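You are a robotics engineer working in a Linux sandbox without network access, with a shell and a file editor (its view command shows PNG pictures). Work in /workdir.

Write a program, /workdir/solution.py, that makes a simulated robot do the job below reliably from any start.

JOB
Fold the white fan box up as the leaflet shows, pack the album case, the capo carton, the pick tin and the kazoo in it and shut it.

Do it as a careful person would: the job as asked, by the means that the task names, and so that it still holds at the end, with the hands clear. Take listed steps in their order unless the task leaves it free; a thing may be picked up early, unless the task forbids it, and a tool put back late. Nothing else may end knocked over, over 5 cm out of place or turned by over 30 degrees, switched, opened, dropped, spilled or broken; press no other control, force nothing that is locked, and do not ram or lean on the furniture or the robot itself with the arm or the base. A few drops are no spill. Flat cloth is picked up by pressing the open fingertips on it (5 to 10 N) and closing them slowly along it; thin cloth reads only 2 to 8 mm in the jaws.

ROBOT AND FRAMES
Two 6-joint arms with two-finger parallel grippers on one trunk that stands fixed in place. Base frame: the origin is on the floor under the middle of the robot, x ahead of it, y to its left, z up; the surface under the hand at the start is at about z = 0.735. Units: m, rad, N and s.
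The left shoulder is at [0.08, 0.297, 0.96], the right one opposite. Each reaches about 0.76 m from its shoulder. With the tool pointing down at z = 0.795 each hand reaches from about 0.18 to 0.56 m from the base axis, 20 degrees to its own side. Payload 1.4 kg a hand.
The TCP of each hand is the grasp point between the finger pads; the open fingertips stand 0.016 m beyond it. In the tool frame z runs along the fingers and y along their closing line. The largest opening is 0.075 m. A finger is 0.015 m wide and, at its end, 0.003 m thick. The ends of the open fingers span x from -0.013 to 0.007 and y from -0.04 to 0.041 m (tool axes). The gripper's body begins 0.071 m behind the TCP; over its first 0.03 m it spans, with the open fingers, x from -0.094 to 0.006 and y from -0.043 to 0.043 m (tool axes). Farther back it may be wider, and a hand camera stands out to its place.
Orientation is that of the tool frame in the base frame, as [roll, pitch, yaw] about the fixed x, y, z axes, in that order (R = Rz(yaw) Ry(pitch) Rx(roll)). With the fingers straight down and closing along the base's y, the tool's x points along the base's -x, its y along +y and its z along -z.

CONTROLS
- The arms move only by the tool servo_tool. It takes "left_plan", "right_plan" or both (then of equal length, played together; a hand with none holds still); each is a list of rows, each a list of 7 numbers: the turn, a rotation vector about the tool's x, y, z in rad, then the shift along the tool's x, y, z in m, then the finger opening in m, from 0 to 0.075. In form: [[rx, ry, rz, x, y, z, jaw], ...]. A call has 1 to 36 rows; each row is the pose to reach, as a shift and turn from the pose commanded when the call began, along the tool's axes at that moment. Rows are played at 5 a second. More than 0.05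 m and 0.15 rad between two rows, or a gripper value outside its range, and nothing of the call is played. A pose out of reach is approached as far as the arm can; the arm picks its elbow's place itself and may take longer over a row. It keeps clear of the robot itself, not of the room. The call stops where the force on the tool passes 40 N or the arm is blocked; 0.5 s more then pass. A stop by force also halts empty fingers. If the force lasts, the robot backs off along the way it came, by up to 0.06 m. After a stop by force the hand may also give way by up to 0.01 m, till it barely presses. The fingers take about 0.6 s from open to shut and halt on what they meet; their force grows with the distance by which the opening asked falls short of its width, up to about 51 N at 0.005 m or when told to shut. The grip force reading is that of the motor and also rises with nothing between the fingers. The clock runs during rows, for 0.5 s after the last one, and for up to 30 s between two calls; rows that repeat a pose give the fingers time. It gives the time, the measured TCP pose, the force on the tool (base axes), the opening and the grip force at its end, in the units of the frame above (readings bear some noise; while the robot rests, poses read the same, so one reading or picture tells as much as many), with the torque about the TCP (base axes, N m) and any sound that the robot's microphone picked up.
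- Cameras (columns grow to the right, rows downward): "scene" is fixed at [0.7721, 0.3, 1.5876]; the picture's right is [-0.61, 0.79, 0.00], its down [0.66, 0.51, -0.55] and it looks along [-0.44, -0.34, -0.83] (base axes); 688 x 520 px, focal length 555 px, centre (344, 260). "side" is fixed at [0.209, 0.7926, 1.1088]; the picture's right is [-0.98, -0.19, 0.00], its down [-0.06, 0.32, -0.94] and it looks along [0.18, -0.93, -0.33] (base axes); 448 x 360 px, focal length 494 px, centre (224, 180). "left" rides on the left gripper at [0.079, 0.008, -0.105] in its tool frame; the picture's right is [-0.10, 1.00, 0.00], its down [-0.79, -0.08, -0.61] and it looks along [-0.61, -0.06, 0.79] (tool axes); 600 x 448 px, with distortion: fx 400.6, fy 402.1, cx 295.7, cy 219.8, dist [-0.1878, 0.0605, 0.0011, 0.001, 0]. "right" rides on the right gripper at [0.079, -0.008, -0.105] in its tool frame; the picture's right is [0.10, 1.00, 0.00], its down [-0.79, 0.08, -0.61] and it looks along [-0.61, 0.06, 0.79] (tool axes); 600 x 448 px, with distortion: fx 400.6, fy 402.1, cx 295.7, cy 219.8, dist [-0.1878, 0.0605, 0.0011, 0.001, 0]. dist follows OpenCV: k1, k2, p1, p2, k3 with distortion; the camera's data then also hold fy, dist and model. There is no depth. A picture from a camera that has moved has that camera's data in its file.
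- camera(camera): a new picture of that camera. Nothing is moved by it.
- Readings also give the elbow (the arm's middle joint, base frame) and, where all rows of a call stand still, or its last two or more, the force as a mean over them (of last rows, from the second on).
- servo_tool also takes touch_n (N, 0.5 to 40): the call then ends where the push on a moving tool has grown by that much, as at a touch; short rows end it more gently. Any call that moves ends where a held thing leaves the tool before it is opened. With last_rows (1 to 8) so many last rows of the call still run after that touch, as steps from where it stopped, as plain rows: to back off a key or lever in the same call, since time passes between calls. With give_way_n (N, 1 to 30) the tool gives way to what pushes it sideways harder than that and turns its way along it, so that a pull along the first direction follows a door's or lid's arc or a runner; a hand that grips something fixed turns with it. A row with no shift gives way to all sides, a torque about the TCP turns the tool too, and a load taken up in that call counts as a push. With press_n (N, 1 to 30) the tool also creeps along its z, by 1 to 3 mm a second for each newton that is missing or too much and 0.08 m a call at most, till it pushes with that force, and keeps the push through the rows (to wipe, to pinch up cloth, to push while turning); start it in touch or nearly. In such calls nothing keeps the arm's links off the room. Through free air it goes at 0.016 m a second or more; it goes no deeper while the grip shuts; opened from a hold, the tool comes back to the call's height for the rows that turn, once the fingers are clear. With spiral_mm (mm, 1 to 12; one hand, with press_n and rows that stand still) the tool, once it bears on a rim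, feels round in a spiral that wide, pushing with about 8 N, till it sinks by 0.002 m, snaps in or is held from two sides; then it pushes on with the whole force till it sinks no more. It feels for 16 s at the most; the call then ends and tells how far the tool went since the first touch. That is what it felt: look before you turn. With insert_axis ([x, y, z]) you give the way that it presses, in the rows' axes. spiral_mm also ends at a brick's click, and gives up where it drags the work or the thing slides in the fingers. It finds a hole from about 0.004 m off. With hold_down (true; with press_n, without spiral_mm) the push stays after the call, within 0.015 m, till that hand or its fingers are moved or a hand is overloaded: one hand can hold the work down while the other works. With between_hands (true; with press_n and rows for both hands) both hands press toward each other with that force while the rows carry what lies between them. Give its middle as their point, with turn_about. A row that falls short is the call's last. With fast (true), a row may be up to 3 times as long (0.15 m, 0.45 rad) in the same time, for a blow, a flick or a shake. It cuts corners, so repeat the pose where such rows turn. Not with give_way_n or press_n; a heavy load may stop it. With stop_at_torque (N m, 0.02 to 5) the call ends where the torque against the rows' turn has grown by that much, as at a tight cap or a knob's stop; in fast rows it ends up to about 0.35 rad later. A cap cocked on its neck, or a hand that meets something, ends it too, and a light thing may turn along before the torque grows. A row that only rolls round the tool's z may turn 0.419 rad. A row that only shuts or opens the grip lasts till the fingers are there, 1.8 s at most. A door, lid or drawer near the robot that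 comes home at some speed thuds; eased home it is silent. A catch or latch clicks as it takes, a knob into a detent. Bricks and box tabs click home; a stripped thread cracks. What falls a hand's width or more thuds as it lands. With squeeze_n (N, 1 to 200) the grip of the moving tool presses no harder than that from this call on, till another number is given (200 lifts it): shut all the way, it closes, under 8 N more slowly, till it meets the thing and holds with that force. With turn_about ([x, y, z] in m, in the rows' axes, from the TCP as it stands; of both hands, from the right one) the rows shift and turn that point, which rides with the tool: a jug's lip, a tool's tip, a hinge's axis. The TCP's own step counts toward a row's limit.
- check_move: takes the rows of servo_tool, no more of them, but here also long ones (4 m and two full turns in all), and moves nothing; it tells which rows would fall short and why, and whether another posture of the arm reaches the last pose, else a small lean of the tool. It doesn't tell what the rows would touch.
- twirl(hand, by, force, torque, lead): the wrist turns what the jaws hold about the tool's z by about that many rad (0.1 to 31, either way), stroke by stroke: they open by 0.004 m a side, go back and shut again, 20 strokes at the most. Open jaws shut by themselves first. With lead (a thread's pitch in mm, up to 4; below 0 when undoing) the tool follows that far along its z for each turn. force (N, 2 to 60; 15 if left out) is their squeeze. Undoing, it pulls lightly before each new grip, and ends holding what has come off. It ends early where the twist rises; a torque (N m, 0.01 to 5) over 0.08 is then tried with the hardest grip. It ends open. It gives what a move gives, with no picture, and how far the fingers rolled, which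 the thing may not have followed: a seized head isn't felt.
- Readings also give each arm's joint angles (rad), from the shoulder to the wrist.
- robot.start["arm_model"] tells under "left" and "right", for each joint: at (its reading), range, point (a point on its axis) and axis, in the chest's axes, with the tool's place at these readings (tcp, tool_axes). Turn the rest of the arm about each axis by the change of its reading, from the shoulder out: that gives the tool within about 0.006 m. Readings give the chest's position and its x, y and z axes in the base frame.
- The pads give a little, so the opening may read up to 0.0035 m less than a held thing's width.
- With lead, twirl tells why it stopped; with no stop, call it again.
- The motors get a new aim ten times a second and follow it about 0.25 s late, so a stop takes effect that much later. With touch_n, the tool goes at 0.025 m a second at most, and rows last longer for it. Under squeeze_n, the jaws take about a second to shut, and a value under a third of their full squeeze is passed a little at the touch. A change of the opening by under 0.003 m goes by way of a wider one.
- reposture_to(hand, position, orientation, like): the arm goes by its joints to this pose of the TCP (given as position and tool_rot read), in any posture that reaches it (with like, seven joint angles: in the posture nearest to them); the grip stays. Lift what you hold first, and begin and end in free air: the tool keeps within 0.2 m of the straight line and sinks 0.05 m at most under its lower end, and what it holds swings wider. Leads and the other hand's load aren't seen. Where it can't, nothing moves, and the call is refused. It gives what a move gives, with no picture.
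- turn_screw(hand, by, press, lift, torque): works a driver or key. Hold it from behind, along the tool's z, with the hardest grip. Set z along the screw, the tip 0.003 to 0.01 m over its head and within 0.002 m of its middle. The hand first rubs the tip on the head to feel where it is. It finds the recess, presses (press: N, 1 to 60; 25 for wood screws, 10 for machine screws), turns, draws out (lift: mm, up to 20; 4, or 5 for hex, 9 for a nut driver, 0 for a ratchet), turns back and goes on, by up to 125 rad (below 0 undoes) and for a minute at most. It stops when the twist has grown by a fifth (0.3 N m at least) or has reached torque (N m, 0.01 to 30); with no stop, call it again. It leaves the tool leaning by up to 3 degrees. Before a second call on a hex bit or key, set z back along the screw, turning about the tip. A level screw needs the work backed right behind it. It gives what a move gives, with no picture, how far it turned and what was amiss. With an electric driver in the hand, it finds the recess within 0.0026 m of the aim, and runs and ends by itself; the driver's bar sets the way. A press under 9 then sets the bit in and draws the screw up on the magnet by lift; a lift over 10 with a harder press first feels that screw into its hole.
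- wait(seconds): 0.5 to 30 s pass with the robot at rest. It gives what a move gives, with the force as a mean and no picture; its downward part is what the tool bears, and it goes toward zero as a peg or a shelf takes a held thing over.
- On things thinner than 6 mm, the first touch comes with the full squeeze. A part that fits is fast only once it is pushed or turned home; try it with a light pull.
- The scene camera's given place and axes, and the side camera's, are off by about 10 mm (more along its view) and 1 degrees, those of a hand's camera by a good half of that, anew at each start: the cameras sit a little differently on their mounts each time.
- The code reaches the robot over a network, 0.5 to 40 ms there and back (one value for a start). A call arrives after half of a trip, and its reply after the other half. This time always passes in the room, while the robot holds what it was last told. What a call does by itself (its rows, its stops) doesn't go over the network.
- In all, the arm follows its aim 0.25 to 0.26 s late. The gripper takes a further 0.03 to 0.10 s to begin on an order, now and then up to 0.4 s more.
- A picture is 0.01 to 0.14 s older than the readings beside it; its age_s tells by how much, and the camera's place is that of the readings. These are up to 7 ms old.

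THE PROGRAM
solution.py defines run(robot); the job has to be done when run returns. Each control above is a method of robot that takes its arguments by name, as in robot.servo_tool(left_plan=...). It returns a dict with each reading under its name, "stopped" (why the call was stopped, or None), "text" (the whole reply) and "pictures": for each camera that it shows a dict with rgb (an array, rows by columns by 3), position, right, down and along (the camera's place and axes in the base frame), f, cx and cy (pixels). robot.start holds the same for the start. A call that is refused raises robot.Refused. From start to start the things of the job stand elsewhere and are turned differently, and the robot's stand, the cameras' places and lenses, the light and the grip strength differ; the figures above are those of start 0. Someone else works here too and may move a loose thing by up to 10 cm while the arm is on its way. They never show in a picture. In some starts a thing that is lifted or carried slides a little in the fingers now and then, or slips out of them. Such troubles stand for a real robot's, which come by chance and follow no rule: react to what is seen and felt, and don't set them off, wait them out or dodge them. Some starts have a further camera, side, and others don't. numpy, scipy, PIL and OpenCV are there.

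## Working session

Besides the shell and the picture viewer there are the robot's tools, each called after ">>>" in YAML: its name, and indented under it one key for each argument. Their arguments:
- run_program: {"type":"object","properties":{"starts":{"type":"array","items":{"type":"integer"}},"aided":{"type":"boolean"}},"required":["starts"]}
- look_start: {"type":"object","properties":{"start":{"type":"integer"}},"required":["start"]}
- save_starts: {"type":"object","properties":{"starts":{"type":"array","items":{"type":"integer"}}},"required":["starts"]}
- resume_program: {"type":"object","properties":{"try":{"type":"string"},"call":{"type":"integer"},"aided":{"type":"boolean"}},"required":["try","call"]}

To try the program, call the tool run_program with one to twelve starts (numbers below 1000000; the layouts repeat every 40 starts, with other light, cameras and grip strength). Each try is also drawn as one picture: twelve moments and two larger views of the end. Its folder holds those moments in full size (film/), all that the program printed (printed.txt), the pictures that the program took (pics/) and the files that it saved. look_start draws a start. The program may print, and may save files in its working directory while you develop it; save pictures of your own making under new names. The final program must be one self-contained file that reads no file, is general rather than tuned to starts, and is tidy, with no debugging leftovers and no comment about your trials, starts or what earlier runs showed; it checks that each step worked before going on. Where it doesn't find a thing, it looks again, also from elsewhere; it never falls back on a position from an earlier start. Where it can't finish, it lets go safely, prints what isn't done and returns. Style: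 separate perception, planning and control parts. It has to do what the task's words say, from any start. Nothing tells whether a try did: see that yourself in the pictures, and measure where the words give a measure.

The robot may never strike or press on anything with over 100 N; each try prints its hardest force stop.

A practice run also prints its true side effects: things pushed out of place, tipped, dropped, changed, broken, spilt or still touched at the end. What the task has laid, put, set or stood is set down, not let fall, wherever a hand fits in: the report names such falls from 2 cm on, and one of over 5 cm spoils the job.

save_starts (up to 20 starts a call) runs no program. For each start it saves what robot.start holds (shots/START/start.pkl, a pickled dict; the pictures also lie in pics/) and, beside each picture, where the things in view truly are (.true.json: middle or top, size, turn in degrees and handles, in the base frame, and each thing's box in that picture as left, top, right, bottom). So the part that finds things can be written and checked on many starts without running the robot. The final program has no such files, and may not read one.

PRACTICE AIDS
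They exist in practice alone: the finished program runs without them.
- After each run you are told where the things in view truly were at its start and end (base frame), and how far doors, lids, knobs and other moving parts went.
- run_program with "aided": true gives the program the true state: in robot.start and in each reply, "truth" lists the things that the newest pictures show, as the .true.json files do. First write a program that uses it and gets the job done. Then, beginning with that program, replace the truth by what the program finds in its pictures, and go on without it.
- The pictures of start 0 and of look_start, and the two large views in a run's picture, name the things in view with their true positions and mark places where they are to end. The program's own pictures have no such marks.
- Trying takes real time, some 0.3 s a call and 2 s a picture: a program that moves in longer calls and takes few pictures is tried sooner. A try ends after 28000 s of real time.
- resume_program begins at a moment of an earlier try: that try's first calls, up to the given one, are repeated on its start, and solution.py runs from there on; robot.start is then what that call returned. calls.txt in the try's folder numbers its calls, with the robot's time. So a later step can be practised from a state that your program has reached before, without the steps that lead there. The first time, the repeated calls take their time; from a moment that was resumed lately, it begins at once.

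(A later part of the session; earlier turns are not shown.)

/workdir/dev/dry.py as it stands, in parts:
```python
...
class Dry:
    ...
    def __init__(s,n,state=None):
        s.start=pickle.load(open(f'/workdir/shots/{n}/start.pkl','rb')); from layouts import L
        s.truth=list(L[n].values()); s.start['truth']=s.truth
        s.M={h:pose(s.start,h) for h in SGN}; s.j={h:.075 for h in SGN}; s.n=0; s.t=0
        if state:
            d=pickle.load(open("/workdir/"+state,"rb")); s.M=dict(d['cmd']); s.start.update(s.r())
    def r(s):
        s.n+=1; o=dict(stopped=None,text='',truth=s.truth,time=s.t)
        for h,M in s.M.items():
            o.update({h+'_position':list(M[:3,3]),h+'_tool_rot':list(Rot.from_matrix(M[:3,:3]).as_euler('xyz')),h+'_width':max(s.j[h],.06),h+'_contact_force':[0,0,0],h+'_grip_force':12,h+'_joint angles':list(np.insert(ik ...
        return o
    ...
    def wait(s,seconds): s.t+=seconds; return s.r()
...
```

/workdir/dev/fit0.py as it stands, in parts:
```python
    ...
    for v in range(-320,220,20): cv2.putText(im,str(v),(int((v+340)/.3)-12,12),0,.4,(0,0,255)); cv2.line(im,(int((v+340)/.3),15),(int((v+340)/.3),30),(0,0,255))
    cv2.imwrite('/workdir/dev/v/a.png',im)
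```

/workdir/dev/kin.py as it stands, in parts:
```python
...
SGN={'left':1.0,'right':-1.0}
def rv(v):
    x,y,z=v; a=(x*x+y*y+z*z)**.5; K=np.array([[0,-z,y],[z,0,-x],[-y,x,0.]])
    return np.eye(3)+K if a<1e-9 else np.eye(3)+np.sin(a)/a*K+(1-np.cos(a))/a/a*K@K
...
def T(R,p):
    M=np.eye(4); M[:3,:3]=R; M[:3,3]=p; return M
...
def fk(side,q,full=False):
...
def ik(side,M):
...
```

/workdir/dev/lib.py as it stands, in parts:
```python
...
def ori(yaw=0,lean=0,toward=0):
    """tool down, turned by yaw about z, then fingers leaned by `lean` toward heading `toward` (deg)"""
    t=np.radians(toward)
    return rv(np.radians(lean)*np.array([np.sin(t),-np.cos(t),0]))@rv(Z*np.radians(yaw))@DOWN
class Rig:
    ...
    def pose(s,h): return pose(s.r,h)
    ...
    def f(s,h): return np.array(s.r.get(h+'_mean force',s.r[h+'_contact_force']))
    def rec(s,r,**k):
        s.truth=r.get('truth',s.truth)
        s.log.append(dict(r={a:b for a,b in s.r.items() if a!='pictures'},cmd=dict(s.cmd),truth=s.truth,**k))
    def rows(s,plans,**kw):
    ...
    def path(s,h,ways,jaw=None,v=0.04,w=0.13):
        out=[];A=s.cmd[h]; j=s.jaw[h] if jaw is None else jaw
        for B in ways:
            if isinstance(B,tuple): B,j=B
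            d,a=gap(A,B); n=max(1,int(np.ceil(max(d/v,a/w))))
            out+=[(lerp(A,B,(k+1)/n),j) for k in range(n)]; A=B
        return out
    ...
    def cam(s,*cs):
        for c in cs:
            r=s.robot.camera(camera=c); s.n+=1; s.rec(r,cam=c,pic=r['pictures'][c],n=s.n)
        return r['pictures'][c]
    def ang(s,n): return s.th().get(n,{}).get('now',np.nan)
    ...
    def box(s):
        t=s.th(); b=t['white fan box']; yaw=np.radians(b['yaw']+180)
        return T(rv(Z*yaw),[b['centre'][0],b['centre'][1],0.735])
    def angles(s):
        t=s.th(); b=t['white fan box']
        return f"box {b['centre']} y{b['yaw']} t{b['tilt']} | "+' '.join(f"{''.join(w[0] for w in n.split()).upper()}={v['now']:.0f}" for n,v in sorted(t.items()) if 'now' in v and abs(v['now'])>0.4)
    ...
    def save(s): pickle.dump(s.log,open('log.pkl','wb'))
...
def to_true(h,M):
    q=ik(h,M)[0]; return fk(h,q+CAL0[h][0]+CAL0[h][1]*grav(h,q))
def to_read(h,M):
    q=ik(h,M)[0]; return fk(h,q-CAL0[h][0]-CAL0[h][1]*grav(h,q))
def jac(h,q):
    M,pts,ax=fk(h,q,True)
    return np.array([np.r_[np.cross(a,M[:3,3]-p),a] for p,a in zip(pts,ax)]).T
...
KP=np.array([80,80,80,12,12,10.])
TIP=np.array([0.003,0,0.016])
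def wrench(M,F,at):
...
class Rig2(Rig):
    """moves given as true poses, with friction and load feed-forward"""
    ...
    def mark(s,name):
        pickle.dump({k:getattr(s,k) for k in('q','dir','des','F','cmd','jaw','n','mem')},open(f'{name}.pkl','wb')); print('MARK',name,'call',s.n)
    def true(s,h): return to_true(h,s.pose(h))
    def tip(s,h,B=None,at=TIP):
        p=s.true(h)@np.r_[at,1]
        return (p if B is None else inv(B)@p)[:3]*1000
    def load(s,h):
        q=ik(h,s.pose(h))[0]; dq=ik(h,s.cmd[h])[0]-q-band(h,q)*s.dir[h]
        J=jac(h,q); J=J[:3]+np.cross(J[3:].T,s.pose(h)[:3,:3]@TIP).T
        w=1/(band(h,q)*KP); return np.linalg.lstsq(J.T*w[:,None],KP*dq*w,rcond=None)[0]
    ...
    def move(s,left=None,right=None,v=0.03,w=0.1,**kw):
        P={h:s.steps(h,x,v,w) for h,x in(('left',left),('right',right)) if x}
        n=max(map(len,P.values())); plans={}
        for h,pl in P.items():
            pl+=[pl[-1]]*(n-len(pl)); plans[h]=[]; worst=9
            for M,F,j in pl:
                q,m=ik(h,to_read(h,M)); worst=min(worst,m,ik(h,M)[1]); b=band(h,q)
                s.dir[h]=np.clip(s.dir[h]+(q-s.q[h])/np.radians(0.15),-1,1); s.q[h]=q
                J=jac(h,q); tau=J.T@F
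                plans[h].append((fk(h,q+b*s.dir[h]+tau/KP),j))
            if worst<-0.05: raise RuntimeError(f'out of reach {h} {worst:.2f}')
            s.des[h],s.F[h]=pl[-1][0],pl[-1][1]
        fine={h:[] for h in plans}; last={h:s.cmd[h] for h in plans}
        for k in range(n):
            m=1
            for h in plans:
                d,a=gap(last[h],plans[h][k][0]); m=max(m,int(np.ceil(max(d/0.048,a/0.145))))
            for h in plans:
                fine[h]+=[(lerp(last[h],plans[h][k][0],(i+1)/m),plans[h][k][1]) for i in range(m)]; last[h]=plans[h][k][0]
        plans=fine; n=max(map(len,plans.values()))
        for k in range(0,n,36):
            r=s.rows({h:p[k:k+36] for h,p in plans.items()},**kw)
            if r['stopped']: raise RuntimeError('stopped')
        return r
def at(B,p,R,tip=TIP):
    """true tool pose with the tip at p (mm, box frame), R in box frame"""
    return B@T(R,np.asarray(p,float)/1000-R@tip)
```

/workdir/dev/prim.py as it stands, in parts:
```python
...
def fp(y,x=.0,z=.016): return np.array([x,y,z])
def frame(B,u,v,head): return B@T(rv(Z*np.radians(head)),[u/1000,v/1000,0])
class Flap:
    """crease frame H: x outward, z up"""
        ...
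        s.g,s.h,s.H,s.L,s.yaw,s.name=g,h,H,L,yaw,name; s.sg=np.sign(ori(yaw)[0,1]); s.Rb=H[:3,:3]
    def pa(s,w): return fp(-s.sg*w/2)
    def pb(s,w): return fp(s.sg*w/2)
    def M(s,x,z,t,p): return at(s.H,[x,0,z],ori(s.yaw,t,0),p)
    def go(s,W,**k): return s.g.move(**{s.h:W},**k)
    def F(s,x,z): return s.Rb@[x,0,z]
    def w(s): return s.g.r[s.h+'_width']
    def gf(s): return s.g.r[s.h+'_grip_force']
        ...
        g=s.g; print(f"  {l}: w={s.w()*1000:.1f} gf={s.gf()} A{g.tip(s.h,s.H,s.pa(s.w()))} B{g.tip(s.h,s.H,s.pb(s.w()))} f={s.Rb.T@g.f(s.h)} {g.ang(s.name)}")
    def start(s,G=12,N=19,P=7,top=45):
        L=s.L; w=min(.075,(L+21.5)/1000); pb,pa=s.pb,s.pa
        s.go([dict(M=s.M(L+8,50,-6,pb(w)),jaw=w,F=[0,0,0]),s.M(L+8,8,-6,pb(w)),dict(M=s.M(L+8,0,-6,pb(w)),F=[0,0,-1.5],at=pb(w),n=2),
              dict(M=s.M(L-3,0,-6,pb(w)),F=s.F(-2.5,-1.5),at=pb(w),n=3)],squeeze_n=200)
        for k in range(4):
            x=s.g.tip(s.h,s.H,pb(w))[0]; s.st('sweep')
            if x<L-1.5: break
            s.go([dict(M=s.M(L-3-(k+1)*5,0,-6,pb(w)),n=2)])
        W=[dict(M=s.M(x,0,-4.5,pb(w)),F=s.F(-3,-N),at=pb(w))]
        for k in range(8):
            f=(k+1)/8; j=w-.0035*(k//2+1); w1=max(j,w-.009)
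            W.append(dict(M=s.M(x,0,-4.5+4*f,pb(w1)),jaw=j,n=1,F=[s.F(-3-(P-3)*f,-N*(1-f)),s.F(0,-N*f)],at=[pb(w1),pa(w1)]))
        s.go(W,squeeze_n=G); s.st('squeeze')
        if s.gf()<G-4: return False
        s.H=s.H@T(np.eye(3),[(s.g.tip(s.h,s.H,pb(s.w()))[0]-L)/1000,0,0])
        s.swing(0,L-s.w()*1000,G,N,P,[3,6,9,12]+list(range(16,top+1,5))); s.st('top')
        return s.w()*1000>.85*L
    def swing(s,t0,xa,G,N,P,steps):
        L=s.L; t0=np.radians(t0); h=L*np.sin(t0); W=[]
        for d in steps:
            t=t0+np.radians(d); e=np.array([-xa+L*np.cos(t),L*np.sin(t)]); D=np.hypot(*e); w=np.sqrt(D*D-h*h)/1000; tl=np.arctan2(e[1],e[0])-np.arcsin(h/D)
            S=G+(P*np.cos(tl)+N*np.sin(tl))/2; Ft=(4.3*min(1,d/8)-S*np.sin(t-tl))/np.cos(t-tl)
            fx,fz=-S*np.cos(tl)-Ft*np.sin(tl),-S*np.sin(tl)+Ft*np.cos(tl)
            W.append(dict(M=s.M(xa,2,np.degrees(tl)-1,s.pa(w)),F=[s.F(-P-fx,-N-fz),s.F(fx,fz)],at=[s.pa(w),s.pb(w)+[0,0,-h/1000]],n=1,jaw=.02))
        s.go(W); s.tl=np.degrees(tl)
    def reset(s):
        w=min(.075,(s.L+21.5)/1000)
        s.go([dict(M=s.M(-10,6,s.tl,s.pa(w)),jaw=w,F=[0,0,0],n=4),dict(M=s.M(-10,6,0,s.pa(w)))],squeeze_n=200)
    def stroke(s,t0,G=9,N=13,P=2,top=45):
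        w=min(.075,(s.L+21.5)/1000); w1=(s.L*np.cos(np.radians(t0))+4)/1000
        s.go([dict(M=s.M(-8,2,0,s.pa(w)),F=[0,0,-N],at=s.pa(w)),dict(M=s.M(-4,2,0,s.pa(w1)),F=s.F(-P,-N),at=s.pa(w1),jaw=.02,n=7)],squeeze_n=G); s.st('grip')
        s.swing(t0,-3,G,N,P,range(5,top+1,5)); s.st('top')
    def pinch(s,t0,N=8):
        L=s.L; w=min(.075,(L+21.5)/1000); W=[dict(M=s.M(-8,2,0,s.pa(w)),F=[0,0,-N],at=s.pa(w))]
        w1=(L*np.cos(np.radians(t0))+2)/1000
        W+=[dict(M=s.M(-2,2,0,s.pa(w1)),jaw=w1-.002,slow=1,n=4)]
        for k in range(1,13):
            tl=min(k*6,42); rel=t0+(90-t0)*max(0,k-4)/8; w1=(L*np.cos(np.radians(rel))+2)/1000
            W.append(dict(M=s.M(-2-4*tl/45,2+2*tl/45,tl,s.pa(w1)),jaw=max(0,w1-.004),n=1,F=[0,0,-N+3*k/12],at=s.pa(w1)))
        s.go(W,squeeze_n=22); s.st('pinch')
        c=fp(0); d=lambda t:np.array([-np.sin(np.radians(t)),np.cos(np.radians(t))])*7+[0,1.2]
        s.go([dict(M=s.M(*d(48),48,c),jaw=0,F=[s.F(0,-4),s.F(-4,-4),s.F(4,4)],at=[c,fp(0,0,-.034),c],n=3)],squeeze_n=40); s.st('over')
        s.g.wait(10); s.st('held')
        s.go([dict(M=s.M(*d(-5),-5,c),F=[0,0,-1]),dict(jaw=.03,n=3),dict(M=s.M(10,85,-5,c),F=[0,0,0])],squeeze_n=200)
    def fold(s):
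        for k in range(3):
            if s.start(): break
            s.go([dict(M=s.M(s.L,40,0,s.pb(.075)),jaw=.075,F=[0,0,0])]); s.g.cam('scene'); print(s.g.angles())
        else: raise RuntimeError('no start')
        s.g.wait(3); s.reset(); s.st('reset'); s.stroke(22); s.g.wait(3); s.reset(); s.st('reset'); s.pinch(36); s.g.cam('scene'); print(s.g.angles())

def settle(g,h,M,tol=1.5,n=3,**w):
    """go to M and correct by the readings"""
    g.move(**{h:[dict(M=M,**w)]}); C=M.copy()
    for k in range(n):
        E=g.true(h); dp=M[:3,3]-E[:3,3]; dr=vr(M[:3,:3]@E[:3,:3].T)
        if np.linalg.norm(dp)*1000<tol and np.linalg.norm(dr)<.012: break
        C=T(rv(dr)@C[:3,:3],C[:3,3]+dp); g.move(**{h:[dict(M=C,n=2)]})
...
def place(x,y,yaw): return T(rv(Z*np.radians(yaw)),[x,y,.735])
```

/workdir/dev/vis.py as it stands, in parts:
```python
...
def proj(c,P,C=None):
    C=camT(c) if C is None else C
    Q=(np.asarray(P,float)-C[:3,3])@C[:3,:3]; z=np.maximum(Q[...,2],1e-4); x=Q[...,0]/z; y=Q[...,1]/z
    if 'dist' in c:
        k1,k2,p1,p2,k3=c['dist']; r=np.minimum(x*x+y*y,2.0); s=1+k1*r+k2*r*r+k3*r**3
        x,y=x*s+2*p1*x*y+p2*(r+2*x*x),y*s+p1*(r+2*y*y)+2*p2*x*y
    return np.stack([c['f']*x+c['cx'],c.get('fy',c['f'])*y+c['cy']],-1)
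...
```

```bash
cd /workdir
python3 - <<'E'
s=open('/workdir/dev/lib.py').read()
s=s.replace("plans[h].append((fk(h,q+b*s.dir[h]+tau/KP),j))","plans[h].append((fk(h,q+b*s.dir[h]+tau*(1/KP+FLEX)),j,0.06 if np.linalg.norm(F[:3])>7 else 0.13))")
s=s.replace("m=max(m,int(np.ceil(max(d/0.048,a/0.145))))","dq=np.abs(ik(h,last[h])[0]-ik(h,plans[h][k][0])[0])*[1,1,1,.7,.7,.5]; m=max(m,int(np.ceil(max(d/0.048,a/0.145,dq.max()/plans[h][k][2]))))")
s=s.replace("TIP=np.array","FLEX=np.radians([0.05,0.05,0.4,0.4,0.4,0.4])\nTIP=np.array",1)
s=s.replace("def true(s,h): return to_true(h,s.pose(h))","""def true(s,h):
        q=ik(h,to_true(h,s.pose(h)))[0]; return fk(h,q-FLEX*(jac(h,q).T@s.F[h]))""")
open('/workdir/dev/lib.py','w').write(s)
s=open('/workdir/dev/dry.py').read()
s=s.replace("s.start.update(s.r())","s.start.update(s.r()); B=d['mem'].get('B')\n            if B is not None: b=[t for t in s.truth if t['name']=='white fan box'][0]; b['centre']=list(B[:3,3]); b['yaw']=np.degrees(np.arctan2(B[1,0],B[0,0]))-180")
open('/workdir/dev/dry.py','w').write(s)
E
cat > solution.py <<'E'
import sys; sys.path.insert(0,'/workdir/dev')
from prim import *
def run(robot):
    g=Rig2(robot,'/workdir/runs/029_start0/placed.pkl'); B=g.mem['B']
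    np.set_printoptions(precision=1)
    try:
        g.cam('scene')
        Flap(g,'right',frame(B,91.5,-20,0),53.5,90,'left side').fold()
        g.mem['B']=B=g.box(); g.mark('far')
        Flap(g,'right',frame(B,-91.5,-20,180),53.5,-90,'right side').fold()
        g.mem['B']=g.box(); g.mark('near')
    finally: g.save()
E
python3 dev/dry.py 0 runs/029_start0/placed.pkl 2>&1 | tail -12
```

```text
  File "/workdir/dev/dry.py", line 29, in <module>
    with contextlib.redirect_stdout(io.StringIO()): runpy.run_path('/workdir/solution.py')['run'](r)
                                                    ~~~~~~~~~~~~~~~~~~~~~~~~~~~~~~~~~~~~~~~~~~~~~^^^
  File "/workdir/solution.py", line 4, in run
    g=Rig2(robot,'/workdir/runs/029_start0/placed.pkl'); B=g.mem['B']
  File "/workdir/dev/lib.py", line 92, in __init__
    s.des={h:s.true(h) for h in SGN}; s.F={h:np.zeros(6) for h in SGN}; s.mem={}
             ~~~~~~^^^
  File "/workdir/dev/lib.py", line 102, in true
    q=ik(h,to_true(h,s.pose(h)))[0]; return fk(h,q-FLEX*(jac(h,q).T@s.F[h]))
                                                                    ^^^
AttributeError: 'Rig2' object has no attribute 'F'. Did you mean: 'f'?
```

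```bash
cd /workdir; sed -i 's/s.des={h:s.true(h) for h in SGN}; s.F={h:np.zeros(6) for h in SGN}; s.mem={}/s.F={h:np.zeros(6) for h in SGN}; s.des={h:s.true(h) for h in SGN}; s.mem={}/' dev/lib.py; python3 dev/dry.py 0 runs/029_start0/placed.pkl 2>&1 | grep -v '^ *[~^]' | tail -12
```

```text
    with contextlib.redirect_stdout(io.StringIO()): runpy.run_path('/workdir/solution.py')['run'](r)
  File "/workdir/solution.py", line 10, in run
    Flap(g,'right',frame(B,-91.5,-20,180),53.5,-90,'right side').fold()
  File "/workdir/dev/prim.py", line 66, in fold
    s.g.wait(3); s.reset(); s.st('reset'); s.stroke(22); s.g.wait(3); s.reset(); s.st('reset'); s.pinch(36); s.g.cam('scene'); print(s.g.angles())
  File "/workdir/dev/prim.py", line 58, in pinch
    s.go([dict(M=s.M(*d(48),48,c),jaw=0,F=[s.F(0,-4),s.F(-4,-4),s.F(4,4)],at=[c,fp(0,0,-.034),c],n=3)],squeeze_n=40); s.st('over')
  File "/workdir/dev/prim.py", line 11, in go
    def go(s,W,**k): return s.g.move(**{s.h:W},**k)
  File "/workdir/dev/lib.py", line 128, in move
    if worst<-0.05: raise RuntimeError(f'out of reach {h} {worst:.2f}')
RuntimeError: out of reach right -0.22
```

```bash
cd /workdir; python3 - <<'E'
import sys; sys.path.insert(0,'dev')
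from prim import *
np.set_printoptions(precision=0)
B=place(.381,-.142,7); H=frame(B,-91.5,-20,180)
for t in(0,30,42,48,55):
    M=at(H,[-5,0,6],ori(-90,t,0),fp(0)); q,m=ik('right',M); print(t,np.degrees(q),'%.2f'%m, np.degrees(ik('right',to_read('right',M))[0]))
print(np.degrees(LO),np.degrees(HI))
for yaw in(-30,-15,0,15):
  print('yaw',yaw)
  for x in(.34,.38,.42,.46):
    o=[]
    for y in(-.1,-.15,-.2,-.25,-.3):
        H=frame(place(x,y,yaw),-91.5,-20,180); o.append('/'.join('%3.0f'%np.degrees(min(ik('right',at(H,[-5,0,6],ori(-90,t,0)@rv(Y*np.radians(g)),fp(0)))[1] for t in(-6,25,55))) for g in(-20,0,20)))
    print(x,' | '.join(o))
E
```

```text
0 [ 36.  26. 130.  24.  90. -61.] 0.78 [ 36.  26. 130.  25.  88. -58.]
30 [ 29.  49.  97.  62.  79. -70.] 0.45 [ 29.  49.  97.  63.  77. -68.]
42 [ 28.  60.  82.  78.  76. -74.] 0.18 [ 27.  60.  82.  79.  75. -72.]
48 [ 27.  67.  73.  86.  75. -76.] 0.03 [ 26.  67.  73.  87.  74. -74.]
55 [ 26.  75.  63.  96.  74. -79.] -0.14 [ 26.  75.  63.  97.  73. -76.]
[-148.  -88.    2.  -88.    2. -118.] [173. 118. 175.  88. 178. 118.]
yaw -30
0.34  33/ 19/ -6 |  25/ 18/ -1 |  18/ 16/  2 |  13/ 15/  4 |  11/ 12/  5
0.38  34/  8/-25 |  30/  8/-13 |  23/  7/ -8 |  17/  6/ -5 |  12/  4/ -4
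0.42  26/ -6/-31 |  20/ -4/-32 |  15/ -3/-25 |   9/ -4/-19 |   3/ -6/-16
0.46  14/-23/-47 |   9/-26/-37 |   4/-22/-34 |  -1/-20/-35 |  -7/-22/-35
yaw -15
0.34  25/  7/-11 |  21/  9/ -4 |  15/ 10/  1 |  12/ 10/  5 |  11/ 10/  7
0.38  16/ -4/-29 |  13/ -1/-15 |  10/  1/ -8 |   7/  2/ -4 |   4/  1/ -1
0.42   5/-22/-34 |   3/-13/-35 |   1/-10/-22 |  -2/ -9/-16 |  -6/ -9/-12
0.46 -12/-30/-46 | -11/-31/-35 | -12/-32/-36 | -15/-28/-36 | -19/-27/-36
yaw 0
0.34  11/ -0/-11 |  11/  4/ -3 |  10/  7/  3 |   9/  8/  7 |   7/  9/ 11
0.38   1/-11/-25 |   2/ -6/-13 |   1/ -2/ -6 |   0/ -0/ -1 |  -2/  1/  3
0.42 -12/-32/-36 | -10/-19/-31 |  -9/-13/-17 | -10/-11/-11 | -12/ -9/ -6
0.46 -30/-33/-41 | -32/-34/-36 | -28/-35/-36 | -27/-30/-27 | -31/-25/-20
yaw 15
0.34   1/ -4/ -9 |   3/  2/ -1 |   5/  6/  6 |   5/  9/ 12 |  -9/ 11/ 13
0.38  -9/-15/-19 |  -6/ -8/ -9 |  -5/ -3/ -1 |  -4/  0/  5 |  -6/  3/  9
0.42 -28/-35/-36 | -19/-21/-20 | -16/-14/-11 | -15/ -9/ -4 | -16/ -7/  1
0.46 -35/-35/-36 | -36/-35/-36 | -37/-35/-26 | -37/-25/-15 | -38/-21/ -9
```

```bash
cd /workdir; python3 - <<'E'
import sys,pickle; sys.path.insert(0,'dev')
from lib import *; from vis import *
st=pickle.load(open('shots/0/start.pkl','rb')); c=st['pictures']['side']; M=to_true('right',pose(st,'right'))
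xs=np.arange(-.11,.05,.00025); zs=np.arange(-.11,.03,.00025); Xg,Zg=np.meshgrid(xs,zs)
px=proj(c,app(M,np.stack([Xg,np.full_like(Xg,.04),Zg],-1))).astype('f4'); im=cv2.remap(np.ascontiguousarray(c['rgb'][...,::-1]),px[...,0],px[...,1],cv2.INTER_CUBIC)
im=(255*(im/255.)**.6).astype('u1')
for x in range(-100,50,20): cv2.line(im,(int((x+110)*4),0),(int((x+110)*4),559),(0,255,255),1); cv2.putText(im,str(x),(int((x+110)*4)+2,12),0,.4,(0,255,255))
for z in range(-100,30,20): cv2.line(im,(0,int((z+110)*4)),(639,int((z+110)*4)),(0,255,255),1); cv2.putText(im,str(z),(2,int((z+110)*4)-2),0,.4,(0,255,255))
h=cv2.imread('runs/027_start0/pics/'+sorted(f for f in __import__('os').listdir('runs/027_start0/pics') if f.endswith('right.png'))[2]); h=cv2.resize(h,(750,560))
cv2.imwrite('dev/v/a.png',np.hstack([im,h]))
E
```

```text
(no output)
```

View /workdir/dev/v/a.png

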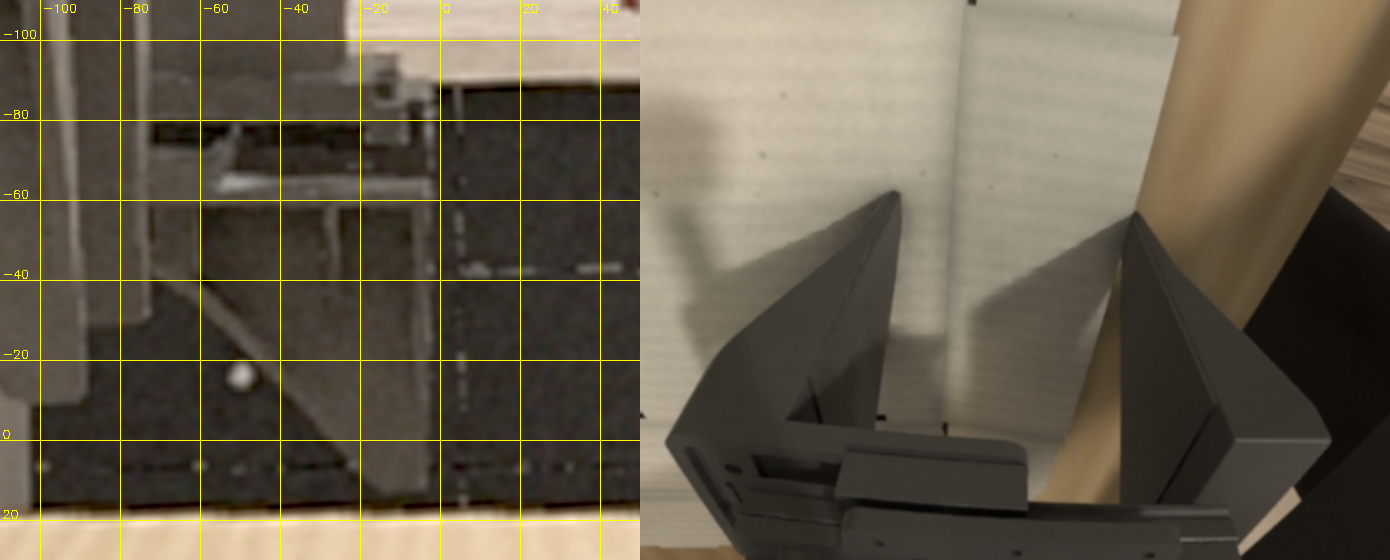

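```bash
cd /workdir
python3 - <<'E'
s=open('/workdir/dev/prim.py').read()
s=s.replace("def M(s,x,z,t,p): return at(s.H,[x,0,z],ori(s.yaw,t,0),p)","def M(s,x,z,t,p): return at(s.H,[x,0,z],ori(s.yaw,t,0)@rv(Y*np.radians(s.gam)),p)")
s=s.replace("def pa(s,w): return fp(-s.sg*w/2)","gam=0\n    def px(s): return .001 if abs(s.gam)<1 else .007 if s.gam<0 else -.005\n    def pa(s,w): return fp(-s.sg*w/2,s.px())")
s=s.replace("def pb(s,w): return fp(s.sg*w/2)","def pb(s,w): return fp(s.sg*w/2,s.px())")
s=s.replace("c=fp(0); d=","c=s.pa(0); d=").replace("at=[c,fp(0,0,-.034),c]","at=[c,c-[0,0,.05],c]")
s=s.replace("def reset(s):\n","def reset(s,gam=0):\n").replace("s.go([dict(M=s.M(-10,6,s.tl,s.pa(w)),jaw=w,F=[0,0,0],n=4),dict(M=s.M(-10,6,0,s.pa(w)))],squeeze_n=200)","W=[dict(M=s.M(-10,6,s.tl,s.pa(w)),jaw=w,F=[0,0,0],n=4)]; s.gam=gam; s.go(W+[dict(M=s.M(-10,6,0,s.pa(w)))],squeeze_n=200)")
s=s.replace("def fold(s):","def fold(s,gam=0):").replace("s.reset(); s.st('reset'); s.pinch(36)","s.reset(gam); s.st('reset'); s.pinch(36)")
open('/workdir/dev/prim.py','w').write(s)
E
sed -i "s/'right side').fold()/'right side').fold(-20)/" solution.py
python3 -c "
import sys; sys.path.insert(0,'dev')
from prim import *
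R=ori(-90,0,0)@rv(Y*np.radians(-20)); print(R[2,0])"
python3 dev/dry.py 0 runs/029_start0/placed.pkl 2>&1 | grep -v '^ *[~^]' | tail -4
```

```text
-0.3420201433256687
    def go(s,W,**k): return s.g.move(**{s.h:W},**k)
  File "/workdir/dev/lib.py", line 128, in move
    if worst<-0.05: raise RuntimeError(f'out of reach {h} {worst:.2f}')
RuntimeError: out of reach right -0.12
```

```bash
cd /workdir; python3 - <<'E'
s=open('/workdir/dev/lib.py').read()
s=s.replace("    def true(s,h):\n","    def true(s,h):\n        if type(s.robot).__name__=='Dry' and hasattr(s,'des'): return s.des[h]\n")
open('/workdir/dev/lib.py','w').write(s)
E
python3 dev/dry.py 0 runs/029_start0/placed.pkl 2>&1 | grep -v '^ *[~^]' | tail -4
```

```text
dry ok 30 calls 107 s
```

>>> resume_program:
  try: "029_start0"
  call: 11
  aided: true

```text
start 0: the program crashed; ended at 28 s after 4 calls; force stops 0; side effects: none; picture: runs/030_start0/film.png
truly, at the start (base frame, m): white fan box middle [0.335, -0.064, 0.736], turned -172.0 degrees; album case middle [0.357, 0.255, 0.754], turned -84.0 degrees; white fan box inside top [0.335, -0.066, 0.738], turned -172.0 degrees; capo carton middle [0.432, 0.265, 0.755], turned -81.0 degrees; pick tin middle [0.279, 0.245, 0.753], turned -87.0 degrees; kazoo middle [0.501, 0.274, 0.756], turned -86.0 degrees; white fan box right side middle [0.218, -0.081, 0.736], turned to 0.0 degrees (shut 90.0, open 0.0); white fan box front wall middle [0.32, 0.043, 0.736], turned to -0.0 degrees (shut 90.0, open 0.0); white fan box right front ear middle [0.203, 0.026, 0.736], turned to -0.0 degrees (shut 90.0, open 0.0); white fan box wall top middle [0.316, 0.073, 0.736], turned to -0.0 degrees (shut 90.0, open 0.0); white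 fan box inner wall middle [0.312, 0.102, 0.736], turned to 0.0 degrees (shut 90.0, open 0.0); white fan box right back ear middle [0.233, -0.187, 0.736], turned to 0.0 degrees (shut 90.0, open 0.0); white fan box back wall middle [0.35, -0.171, 0.736], turned to -0.0 degrees (shut 90.0, open 0.0); white fan box left side middle [0.452, -0.048, 0.736], turned to 0.0 degrees (shut 90.0, open 0.0); white fan box left front ear middle [0.437, 0.059, 0.736], turned to -0.0 degrees (shut 90.0, open 0.0); goods board middle [0.39, 0.259, 0.739], turned -82.0 degrees
truly, at the end (base frame, m): white fan box middle [0.373, -0.143, 0.736], turned -173.0 degrees; album case middle [0.357, 0.255, 0.754], turned -84.0 degrees; white fan box inside top [0.373, -0.145, 0.738], turned -173.0 degrees; capo carton middle [0.432, 0.265, 0.755], turned -81.0 degrees; pick tin middle [0.279, 0.245, 0.753], turned -87.0 degrees; kazoo middle [0.501, 0.274, 0.756], turned -86.0 degrees; white fan box left side middle [0.489, -0.129, 0.744], turned to 16.3 degrees (shut 90.0, open 0.0); white fan box left back ear middle [0.503, -0.235, 0.744], turned to 0.2 degrees (shut 90.0, open 0.0); white fan box left front ear middle [0.475, -0.022, 0.744], turned to 0.3 degrees (shut 90.0, open 0.0); white fan box back wall middle [0.387, -0.251, 0.737], turned to 0.0 degrees (shut 90.0, open 0.0); white fan box front wall middle [0.359, -0.036, 0.737], turned to 0.0 degrees (shut 90.0, open 0.0); white fan box wall top middle [0.356, -0.006, 0.737], turned to -0.1 degrees (shut 90.0, open 0.0); white fan box left lid wing middle [0.507, -0.343, 0.737], turned to 0.2 degrees (shut 90.0, open 0.0); white fan box inner wall middle [0.352, 0.023, 0.737], turned to -0.0 degrees (shut 90.0, open 0.0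); white fan box lid middle [0.4, -0.353, 0.737], turned to -0.0 degrees (shut 90.0, open 0.0); white fan box right side middle [0.256, -0.158, 0.737], turned to 0.3 degrees (shut 90.0, open 0.0)
truly, parts that move: white fan box right side turns from 90 (shut) to 0 (open) degrees: 0 at the start, 0 to 0.3 on the way, 0.3 at the end; white fan box front wall turns from 90 (shut) to 0 (open) degrees: -0 at the start, -0 to 0.1 on the way, 0 at the end; white fan box right front ear turns from 90 (shut) to 0 (open) degrees: -0 at the start, -0 to 0.3 on the way, 0.3 at the end; white fan box wall top turns from 90 (shut) to 0 (open) degrees: -0 at the start, -0.1 to -0 on the way, -0.1 at the end; white fan box inner wall turns from 90 (shut) to 0 (open) degrees: 0 at the start, 0 to 0 on the way, -0 at the end; white fan box right back ear turns from 90 (shut) to 0 (open) degrees: 0 at the start, 0 to 0.2 on the way, 0.2 at the end; white fan box back wall turns from 90 (shut) to 0 (open) degrees: -0 at the start, -0 to 0.1 on the way, 0 at the end; white fan box left side turns from 90 (shut) to 0 (open) degrees: 0 at the start, 0 to 16.3 on the way, 16.3 at the end
  sweep: w=75.1 gf=0.1 A[-26.3   0.1   8.1] B[48.4 -0.3  0.1] f=[ 3.9 -0.1  1.1] -0.0
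  squeeze: w=67.2 gf=13.7 A[-11.4   2.8   7.1] B[55.8  2.5  8.3] f=[ 7.9  1.1 20.7] 2.4
  stopped: stopped in row 19 (right hand): the arm was blocked (hand on something outside); the commanded pose is now the measured one
Traceback (most recent call last):
  File "solution.py", line 8, in run
    Flap(g,'right',frame(B,91.5,-20,0),53.5,90,'left side').fold()
    ~~~~~~~~~~~~~~~~~~~~~~~~~~~~~~~~~~~~~~~~~~~~~~~~~~~~~~~~~~~~^^
  File "/workdir/dev/prim.py", line 65, in fold
    if s.start(): break
       ~~~~~~~^^
  File "/workdir/dev/prim.py", line 34, in start
    s.swing(0,L-s.w()*1000,G,N,P,[3,6,9,12]+list(range(16,top+1,5))); s.st('top')
    ~~~~~~~^^^^^^^^^^^^^^^^^^^^^^^^^^^^^^^^^^^^^^^^^^^^^^^^^^^^^^^^^
  File "/workdir/dev/prim.py", line 43, in swing
    s.go(W); s.tl=np.degrees(tl)
    ~~~~^^^
  File "/workdir/dev/prim.py", line 13, in go
    def go(s,W,**k): return s.g.move(**{s.h:W},**k)
                            ~~~~~~~~^^^^^^^^^^^^^^^
  File "/workdir/dev/lib.py", line 141, in move
    if r['stopped']: raise RuntimeError('stopped')
                     ^^^^^^^^^^^^^^^^^^^^^^^^^^^^^
RuntimeError: stopped
```

```bash
cd /workdir; cat runs/030_start0/calls.txt | tail -4; python3 - <<'E'
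import sys,pickle; sys.path.insert(0,'dev')
from prim import *; from dry import Dry
import io,contextlib
r=Dry(0,'runs/029_start0/placed.pkl'); g=Rig2(r,'/workdir/runs/029_start0/placed.pkl'); B=g.mem['B']
calls=[]; o=g.rows
def rows(plans,**kw): calls.append(plans); return o(plans,**kw)
g.rows=rows
f=Flap(g,'right',frame(B,91.5,-20,0),53.5,90,'left side')
with contextlib.redirect_stdout(io.StringIO()): f.start()
np.set_printoptions(precision=0)
for k,(M,j) in enumerate(calls[-1]['right']): print(k+1,np.degrees(ik('right',M)[0]),(inv(f.H)@M)[:3,3]*1000)
L=pickle.load(open('runs/030_start0/log.pkl','rb')); print(L[-1]['r']['text'][-900:])
E
```

```text
12 14.1 s camera
13 19.6 s servo_tool
14 22.7 s servo_tool
15 27.6 s servo_tool
1 [ 25.  63.  80.  54.  84. -68.] [-70.  -9. -41.]
2 [ 25.  62.  82.  53.  85. -68.] [-72.  -9. -40.]
3 [ 25.  60.  84.  51.  85. -67.] [-75. -10. -39.]
4 [ 25.  59.  87.  49.  85. -67.] [-77. -11. -39.]
5 [ 25.  58.  89.  47.  86. -67.] [-80. -12. -39.]
6 [ 26.  57.  91.  45.  86. -67.] [-83. -13. -39.]
7 [ 26.  56.  94.  43.  86. -66.] [-87. -14. -39.]
8 [ 26.  55.  96.  41.  87. -66.] [-91. -15. -39.]
9 [ 26.  53.  99.  39.  87. -66.] [-96. -17. -39.]
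10 [ 27.  52. 101.  37.  88. -65.] [-101.  -18.  -40.]
11 [ 27.  51. 105.  34.  88. -65.] [-107.  -21.  -40.]
12 [ 27.  49. 108.  31.  89. -65.] [-113.  -23.  -41.]
13 [ 28.  48. 111.  28.  90. -65.] [-118.  -25.  -43.]
14 [ 28.  47. 114.  25.  90. -64.] [-124.  -27.  -44.]
15 [ 28.  46. 117.  22.  91. -64.] [-128.  -29.  -45.]
16 [ 29.  45. 120.  19.  92. -64.] [-133.  -31.  -47.]
17 [ 29.  44. 122.  15.  93. -64.] [-137.  -33.  -49.]
18 [ 29.  44. 125.  12.  93. -64.] [-141.  -35.  -51.]
19 [ 30.  43. 128.   9.  94. -64.] [-144.  -37.  -53.]
20 [ 30.  43. 130.   5.  95. -65.] [-147.  -39.  -55.]
ion: [0.3036, 0.292, 0.9453]
left_tool_rot: [-3.112, 0.038, 3.107]
left_contact_force: [0.6, 0.4, -0.3]
left_moment: [0.0, -0.04, 0.0]
left_width: 0.0751
left_grip_force: 0.1
left_joint angles: [0.016, 0.033, 0.0, 1.923, 1.147, 1.539, -0.019]
left_elbow: [0.0889, 0.3001, 1.2238]
right_position: [0.4725, -0.1534, 0.7658]
right_tool_rot: [-2.585, 0.038, -1.492]
right_contact_force: [0.0, -1.0, 0.6]
right_moment: [-0.01, -0.04, 0.04]
right_width: 0.0567
right_grip_force: 0.1
right_joint angles: [0.506, 0.635, 0.0, 2.089, -0.112, 1.761, -1.185]
right_elbow: [0.2149, -0.214, 1.1718]
right joints allow a turn about the tool's z of: [3.316, -0.873]
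chest position: [-0.0001, 0.0001, 0.96]
chest axes: [[1.0, -0.0001, 0.0], [0.0001, 1.0, 0.0], [0.0, 0.0, 1.0]]
stops so far: 1
stopped in row 19 (right hand): the arm was blocked (hand on something outside); the commanded pose is now the measured one
```

```bash
cd /workdir
python3 - <<'E'
s=open('/workdir/dev/lib.py').read()
s=s.replace("FLEX=np.radians([0.05,0.05,0.4,0.4,0.4,0.4])","FLEX=np.radians([0.02,0.02,0.14,0.14,0.14,0.14])")
open('/workdir/dev/lib.py','w').write(s)
s=open('/workdir/dev/prim.py').read()
s=s.replace("s.swing(0,L-s.w()*1000,G,N,P,[3,6,9,12]+list(range(16,top+1,5))); s.st('top')",
"""xa=L-s.w()*1000; s.swing(0,xa,G,N,P,[3,6,9,12,15,18],(17,4)); s.st('18')
        if s.w()*1000<.85*L: return False
        s.swing(0,xa/2,10,17,4,range(22,top+1,4),(14,1)); s.st('top')""")
s=s.replace("def swing(s,t0,xa,G,N,P,steps):","def swing(s,t0,xa,G,N0,P0,steps,end=None):").replace("        for d in steps:\n","        for k,d in enumerate(steps):\n            N,P=(N0,P0) if end is None else np.array([N0,P0])+(np.array(end)-[N0,P0])*(k+1)/len(steps)\n")
s=s.replace("s.go(W); s.tl=","s.go(W,squeeze_n=G); s.tl=").replace("G=9,N=13,P=2,top=45","G=8,N=12,P=1,top=45")
open('/workdir/dev/prim.py','w').write(s)
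E
python3 dev/dry.py 0 runs/029_start0/placed.pkl 2>&1 | grep -v '^ *[~^]' | tail -4
```

```text
dry ok 32 calls 109 s
```

>>> resume_program:
  try: "029_start0"
  call: 11
  aided: true

```text
start 0: the program crashed; ended at 68 s after 18 calls; force stops 0; side effects: fan box left side is still touched; picture: runs/031_start0/film.png
truly, at the start (base frame, m): white fan box middle [0.335, -0.064, 0.736], turned -172.0 degrees; album case middle [0.357, 0.255, 0.754], turned -84.0 degrees; white fan box inside top [0.335, -0.066, 0.738], turned -172.0 degrees; capo carton middle [0.432, 0.265, 0.755], turned -81.0 degrees; pick tin middle [0.279, 0.245, 0.753], turned -87.0 degrees; kazoo middle [0.501, 0.274, 0.756], turned -86.0 degrees; white fan box right side middle [0.218, -0.081, 0.736], turned to 0.0 degrees (shut 90.0, open 0.0); white fan box front wall middle [0.32, 0.043, 0.736], turned to -0.0 degrees (shut 90.0, open 0.0); white fan box right front ear middle [0.203, 0.026, 0.736], turned to -0.0 degrees (shut 90.0, open 0.0); white fan box wall top middle [0.316, 0.073, 0.736], turned to -0.0 degrees (shut 90.0, open 0.0); white fan box inner wall middle [0.312, 0.102, 0.736], turned to 0.0 degrees (shut 90.0, open 0.0); white fan box right back ear middle [0.233, -0.187, 0.736], turned to 0.0 degrees (shut 90.0, open 0.0); white fan box back wall middle [0.35, -0.171, 0.736], turned to -0.0 degrees (shut 90.0, open 0.0); white fan box left side middle [0.452, -0.048, 0.736], turned to 0.0 degrees (shut 90.0, open 0.0); white fan box left front ear middle [0.437, 0.059, 0.736], turned to -0.0 degrees (shut 90.0, open 0.0); goods board middle [0.39, 0.259, 0.739], turned -82.0 degrees
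truly, at the end (base frame, m): white fan box middle [0.351, -0.148, 0.736], turned -172.0 degrees; album case middle [0.357, 0.255, 0.754], turned -84.0 degrees; white fan box inside top [0.352, -0.15, 0.738], turned -172.0 degrees; capo carton middle [0.432, 0.265, 0.755], turned -81.0 degrees; pick tin middle [0.279, 0.245, 0.753], turned -87.0 degrees; kazoo middle [0.501, 0.274, 0.756], turned -86.0 degrees; white fan box left side middle [0.463, -0.132, 0.752], turned to 36.0 degrees (shut 90.0, open 0.0); white fan box left back ear middle [0.479, -0.238, 0.752], turned to 0.2 degrees (shut 90.0, open 0.0); white fan box left front ear middle [0.448, -0.026, 0.752], turned to 0.3 degrees (shut 90.0, open 0.0); white fan box back wall middle [0.367, -0.255, 0.737], turned to 0.0 degrees (shut 90.0, open 0.0); white fan box front wall middle [0.336, -0.041, 0.737], turned to 0.1 degrees (shut 90.0, open 0.0); white fan box wall top middle [0.331, -0.012, 0.737], turned to -0.1 degrees (shut 90.0, open 0.0); white fan box left lid wing middle [0.489, -0.345, 0.737], turned to 0.2 degrees (shut 90.0, open 0.0); white fan box inner wall middle [0.327, 0.018, 0.737], turned to -0.0 degrees (shut 90.0, open 0.0); white fan box lid middle [0.382, -0.357, 0.737], turned to -0.0 degrees (shut 90.0, open 0.0); goods board middle [0.39, 0.259, 0.739], turned -82.0 degrees
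truly, parts that move: white fan box right side turns from 90 (shut) to 0 (open) degrees: 0 at the start, 0 to 0.3 on the way, 0.3 at the end; white fan box front wall turns from 90 (shut) to 0 (open) degrees: -0 at the start, -0 to 0.2 on the way, 0.1 at the end; white fan box right front ear turns from 90 (shut) to 0 (open) degrees: -0 at the start, -0 to 0.3 on the way, 0.3 at the end; white fan box wall top turns from 90 (shut) to 0 (open) degrees: -0 at the start, -0.1 to -0 on the way, -0.1 at the end; white fan box inner wall turns from 90 (shut) to 0 (open) degrees: 0 at the start, 0 to 0 on the way, -0 at the end; white fan box right back ear turns from 90 (shut) to 0 (open) degrees: 0 at the start, 0 to 0.2 on the way, 0.2 at the end; white fan box back wall turns from 90 (shut) to 0 (open) degrees: -0 at the start, -0 to 0.1 on the way, 0 at the end; white fan box left side turns from 90 (shut) to 0 (open) degrees: 0 at the start, 0 to 67 on the way, 36 at the end
  sweep: w=75.1 gf=0.1 A[-28.8  -0.9   7.6] B[45.8 -1.  -0.9] f=[ 6.  -0.   1.2] -0.0
  squeeze: w=67.8 gf=8.8 A[-23.4   0.3   0.8] B[44.4 -0.3 -0.1] f=[ 6.9  0.6 18.8] 2.4
  18: w=66.4 gf=10.0 A[-12.6   0.3   2.6] B[51.8 -0.3 18.6] f=[ 5.   0.1 17.1] 21.3
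  top: w=24.6 gf=0.1 A[-5.2 -0.1  5.8] B[15.1 -0.2 19.7] f=[-0.2  0.3  8.9] 9.9
box [0.362, -0.145, 0.736] y-172.0 t0 | LS=10
  sweep: w=74.5 gf=0.9 A[-30.4   2.9   8. ] B[43.6  2.6 -0.8] f=[5.  0.3 0.5] 9.9
  squeeze: w=64.5 gf=10.9 A[-24.6   2.8   0.8] B[39.9  2.5 -0.4] f=[ 7.6  2.  17.8] 11.2
  18: w=62.1 gf=7.5 A[-10.    2.7   2. ] B[50.3  2.2 17.1] f=[ 4.   0.9 16.2] 30.3
  top: w=48.9 gf=11.9 A[-1.2  3.8  5.6] B[37.4  2.9 35.6] f=[ 1.4  0.  11.3] 47.1
  reset: w=74.8 gf=0.0 A[-11.8   0.8   4.2] B[63.  1.  4.] f=[-4.3 -0.8  0.9] 22.5
  grip: w=47.8 gf=6.3 A[-6.   2.3  1.3] B[41.8  2.2  0.6] f=[-0.6  0.6  9.5] 23.4
  top: w=45.9 gf=6.5 A[-4.1  3.5  5.4] B[30.   2.7 36.1] f=[-4.3  0.5 17.6] 66.8
  reset: w=74.8 gf=0.1 A[-11.6  -0.4   5. ] B[63.2 -0.4  4.9] f=[-4.  -0.7  0.8] 35.4
  stopped: stopped in row 12 (right hand): the held thing left the tool; the commanded pose is now the measured one
Traceback (most recent call last):
  File "solution.py", line 8, in run
    Flap(g,'right',frame(B,91.5,-20,0),53.5,90,'left side').fold()
    ~~~~~~~~~~~~~~~~~~~~~~~~~~~~~~~~~~~~~~~~~~~~~~~~~~~~~~~~~~~~^^
  File "/workdir/dev/prim.py", line 71, in fold
    s.g.wait(3); s.reset(); s.st('reset'); s.stroke(22); s.g.wait(3); s.reset(gam); s.st('reset'); s.pinch(36); s.g.cam('scene'); print(s.g.angles())
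                                                                                                   ~~~~~~~^^^^
  File "/workdir/dev/prim.py", line 61, in pinch
    s.go(W,squeeze_n=22); s.st('pinch')
    ~~~~^^^^^^^^^^^^^^^^
  File "/workdir/dev/prim.py", line 13, in go
    def go(s,W,**k): return s.g.move(**{s.h:W},**k)
                            ~~~~~~~~^^^^^^^^^^^^^^^
  File "/workdir/dev/lib.py", line 141, in move
    if r['stopped']: raise RuntimeError('stopped')
                     ^^^^^^^^^^^^^^^^^^^^^^^^^^^^^
RuntimeError: stopped
```

```bash
cd /workdir; python3 - <<'E'
s=open('/workdir/dev/lib.py').read()
s=s.replace("            if r['stopped']: raise RuntimeError('stopped')\n        return r\ndef at","""            if r['stopped']:
                for h in SGN: s.cmd[h]=s.pose(h) if h in plans else s.cmd[h]
                for h in plans: s.F[h]=np.zeros(6); s.des[h]=s.true(h); s.q[h]=ik(h,s.pose(h))[0]; s.dir[h]=np.zeros(6)
                if 'left the tool' not in r['stopped']: raise RuntimeError('stopped')
                break
        return r
def at""")
open('/workdir/dev/lib.py','w').write(s)
s=open('/workdir/dev/prim.py').read()
a=s.index("    def start(s"); b=s.index("def settle")
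s=s[:a]+'''    def open(s): return min(.075,(s.L+21.5)/1000)
    def start(s,G=12,N=19,P=7):
        L=s.L; w=s.open(); pb,pa=s.pb,s.pa
        s.go([dict(M=s.M(L+8,50,-6,pb(w)),jaw=w,F=[0,0,0]),s.M(L+8,8,-6,pb(w)),dict(M=s.M(L+8,0,-6,pb(w)),F=[0,0,-1.5],at=pb(w),n=2),
              dict(M=s.M(L-3,0,-6,pb(w)),F=s.F(-2.5,-1.5),at=pb(w),n=3)],squeeze_n=200)
        for k in range(4):
            x=s.g.tip(s.h,s.H,pb(w))[0]
            if x<L-1.5: break
            s.go([dict(M=s.M(L-3-(k+1)*5,0,-6,pb(w)),n=2)])
        W=[dict(M=s.M(x,0,-4.5,pb(w)),F=s.F(-3,-N),at=pb(w))]
        for k in range(8):
            f=(k+1)/8; j=w-.0035*(k//2+1); w1=max(j,w-.009)
            W.append(dict(M=s.M(x,0,-4.5+4*f,pb(w1)),jaw=j,n=1,F=[s.F(-3-(P-3)*f,-N*(1-f)),s.F(0,-N*f)],at=[pb(w1),pa(w1)]))
        s.go(W,squeeze_n=G); s.st('squeeze')
        if s.gf()<G-5: s.tl=0; return
        s.H=s.H@T(np.eye(3),[(s.g.tip(s.h,s.H,pb(s.w()))[0]-L)/1000,0,0])
        s.swing(0,L-s.w()*1000,G,N,P,range(3,34,3),(16,3))
    def swing(s,t0,xa,G,N0,P0,steps,end=None):
        L=s.L; t0=np.radians(t0); h=L*np.sin(t0); W=[]
        for k,d in enumerate(steps):
            N,P=(N0,P0) if end is None else np.array([N0,P0])+(np.array(end)-[N0,P0])*(k+1)/len(steps)
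            t=t0+np.radians(d); e=np.array([-xa+L*np.cos(t),L*np.sin(t)]); D=np.hypot(*e); w=np.sqrt(D*D-h*h)/1000; tl=np.arctan2(e[1],e[0])-np.arcsin(h/D)
            S=G+(P*np.cos(tl)+N*np.sin(tl))/2; Ft=(230/L*min(1,d/8)-S*np.sin(t-tl))/np.cos(t-tl)
            fx,fz=-S*np.cos(tl)-Ft*np.sin(tl),-S*np.sin(tl)+Ft*np.cos(tl)
            W.append(dict(M=s.M(xa,2,np.degrees(tl)-1,s.pa(w)),F=[s.F(-P-fx,-N-fz),s.F(fx,fz)],at=[s.pa(w),s.pb(w)+[0,0,-h/1000]],n=1,jaw=.02))
        s.go(W,squeeze_n=G); s.tl=np.degrees(tl); s.st('top'); s.g.wait(3)
    def release(s):
        w=s.open()
        s.go([dict(M=s.M(-10,6,s.tl,s.pa(w)),jaw=w,F=[0,0,0],n=4),dict(M=s.M(-10,50,0,s.pa(w)))],squeeze_n=200)
    def grip(s,t0,G,N,P):
        w=s.open(); w1=(s.L*np.cos(np.radians(t0))+5)/1000
        s.go([dict(M=s.M(-11,50,-1,s.pa(w)),jaw=w,F=[0,0,0]),s.M(-11,8,-1,s.pa(w)),dict(M=s.M(-11,2,-1,s.pa(w)),F=[0,0,-N],at=s.pa(w)),dict(M=s.M(-5,2,-1,s.pa(w1)),F=s.F(-P,-N),at=s.pa(w1),jaw=.02,n=7)],squeeze_n=G); s.st('grip')
    def stroke(s,t0):
        G=np.interp(t0,[5,20],[11,8]); N=np.interp(t0,[5,20],[17,12]); P=np.interp(t0,[5,20],[5,1])
        s.grip(t0,G,N,P); s.swing(t0,-4,G,N,P,range(4,45,4),(12,1))
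    def pinch(s,t0,N=11):
        s.grip(t0,8,N,1); w=(s.L*np.cos(np.radians(t0))+2)/1000; c=s.pa(0)
        s.go([dict(M=s.M(-2,2,15,s.pa(w)),F=[0,0,-N],at=s.pa(w),n=4)]); s.st('lean')
        s.go([dict(M=s.M(-2,3,18,c),F=[0,0,-7],at=c,jaw=0,n=8)],squeeze_n=30); s.st('pinch')
        d=lambda t:np.array([-np.sin(np.radians(t)),np.cos(np.radians(t))])*6+[0,1.2]
        s.go([dict(M=s.M(*d(30),30,c),F=[0,0,-4],at=c),dict(M=s.M(*d(47),47,c),F=[s.F(0,-4),s.F(-4,-4),s.F(4,4)],at=[c,c-[0,0,.04],c],n=4)],squeeze_n=40); s.st('over')
        s.g.wait(10); s.st('held')
        s.go([dict(M=s.M(*d(-5),-5,c),F=[0,0,-1]),dict(jaw=.03,n=3),dict(M=s.M(10,85,-5,c),F=[0,0,0])],squeeze_n=200)
def fold(g,h,where,L,yaw,name,gam=0):
    for k in range(9):
        g.cam('scene'); t=g.ang(name); print(g.angles()); f=Flap(g,h,frame(g.box(),*where),L,yaw,name)
        if t>70: return
        if t>30: f.gam=gam; f.pinch(t); continue
        f.start() if t<5 else f.stroke(t)
        f.release()
    raise RuntimeError('no fold')
'''+s[b:]
open('/workdir/dev/prim.py','w').write(s)
E
cat > solution.py <<'E'
import sys; sys.path.insert(0,'/workdir/dev')
from prim import *
def run(robot):
    g=Rig2(robot,'/workdir/runs/029_start0/placed.pkl'); B=g.mem['B']
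    np.set_printoptions(precision=1)
    try:
        fold(g,'right',(91.5,-20,0),53.5,90,'left side')
        g.mem['B']=B=g.box(); g.mark('far')
        fold(g,'right',(-91.5,-20,180),53.5,-90,'right side',-20)
        g.mem['B']=g.box(); g.mark('near')
    finally: g.save()
E
python3 dev/dry.py 0 runs/029_start0/placed.pkl 2>&1 | grep -v '^ *[~^]' | tail -2
```

```text
    raise RuntimeError('no fold')
RuntimeError: no fold
```

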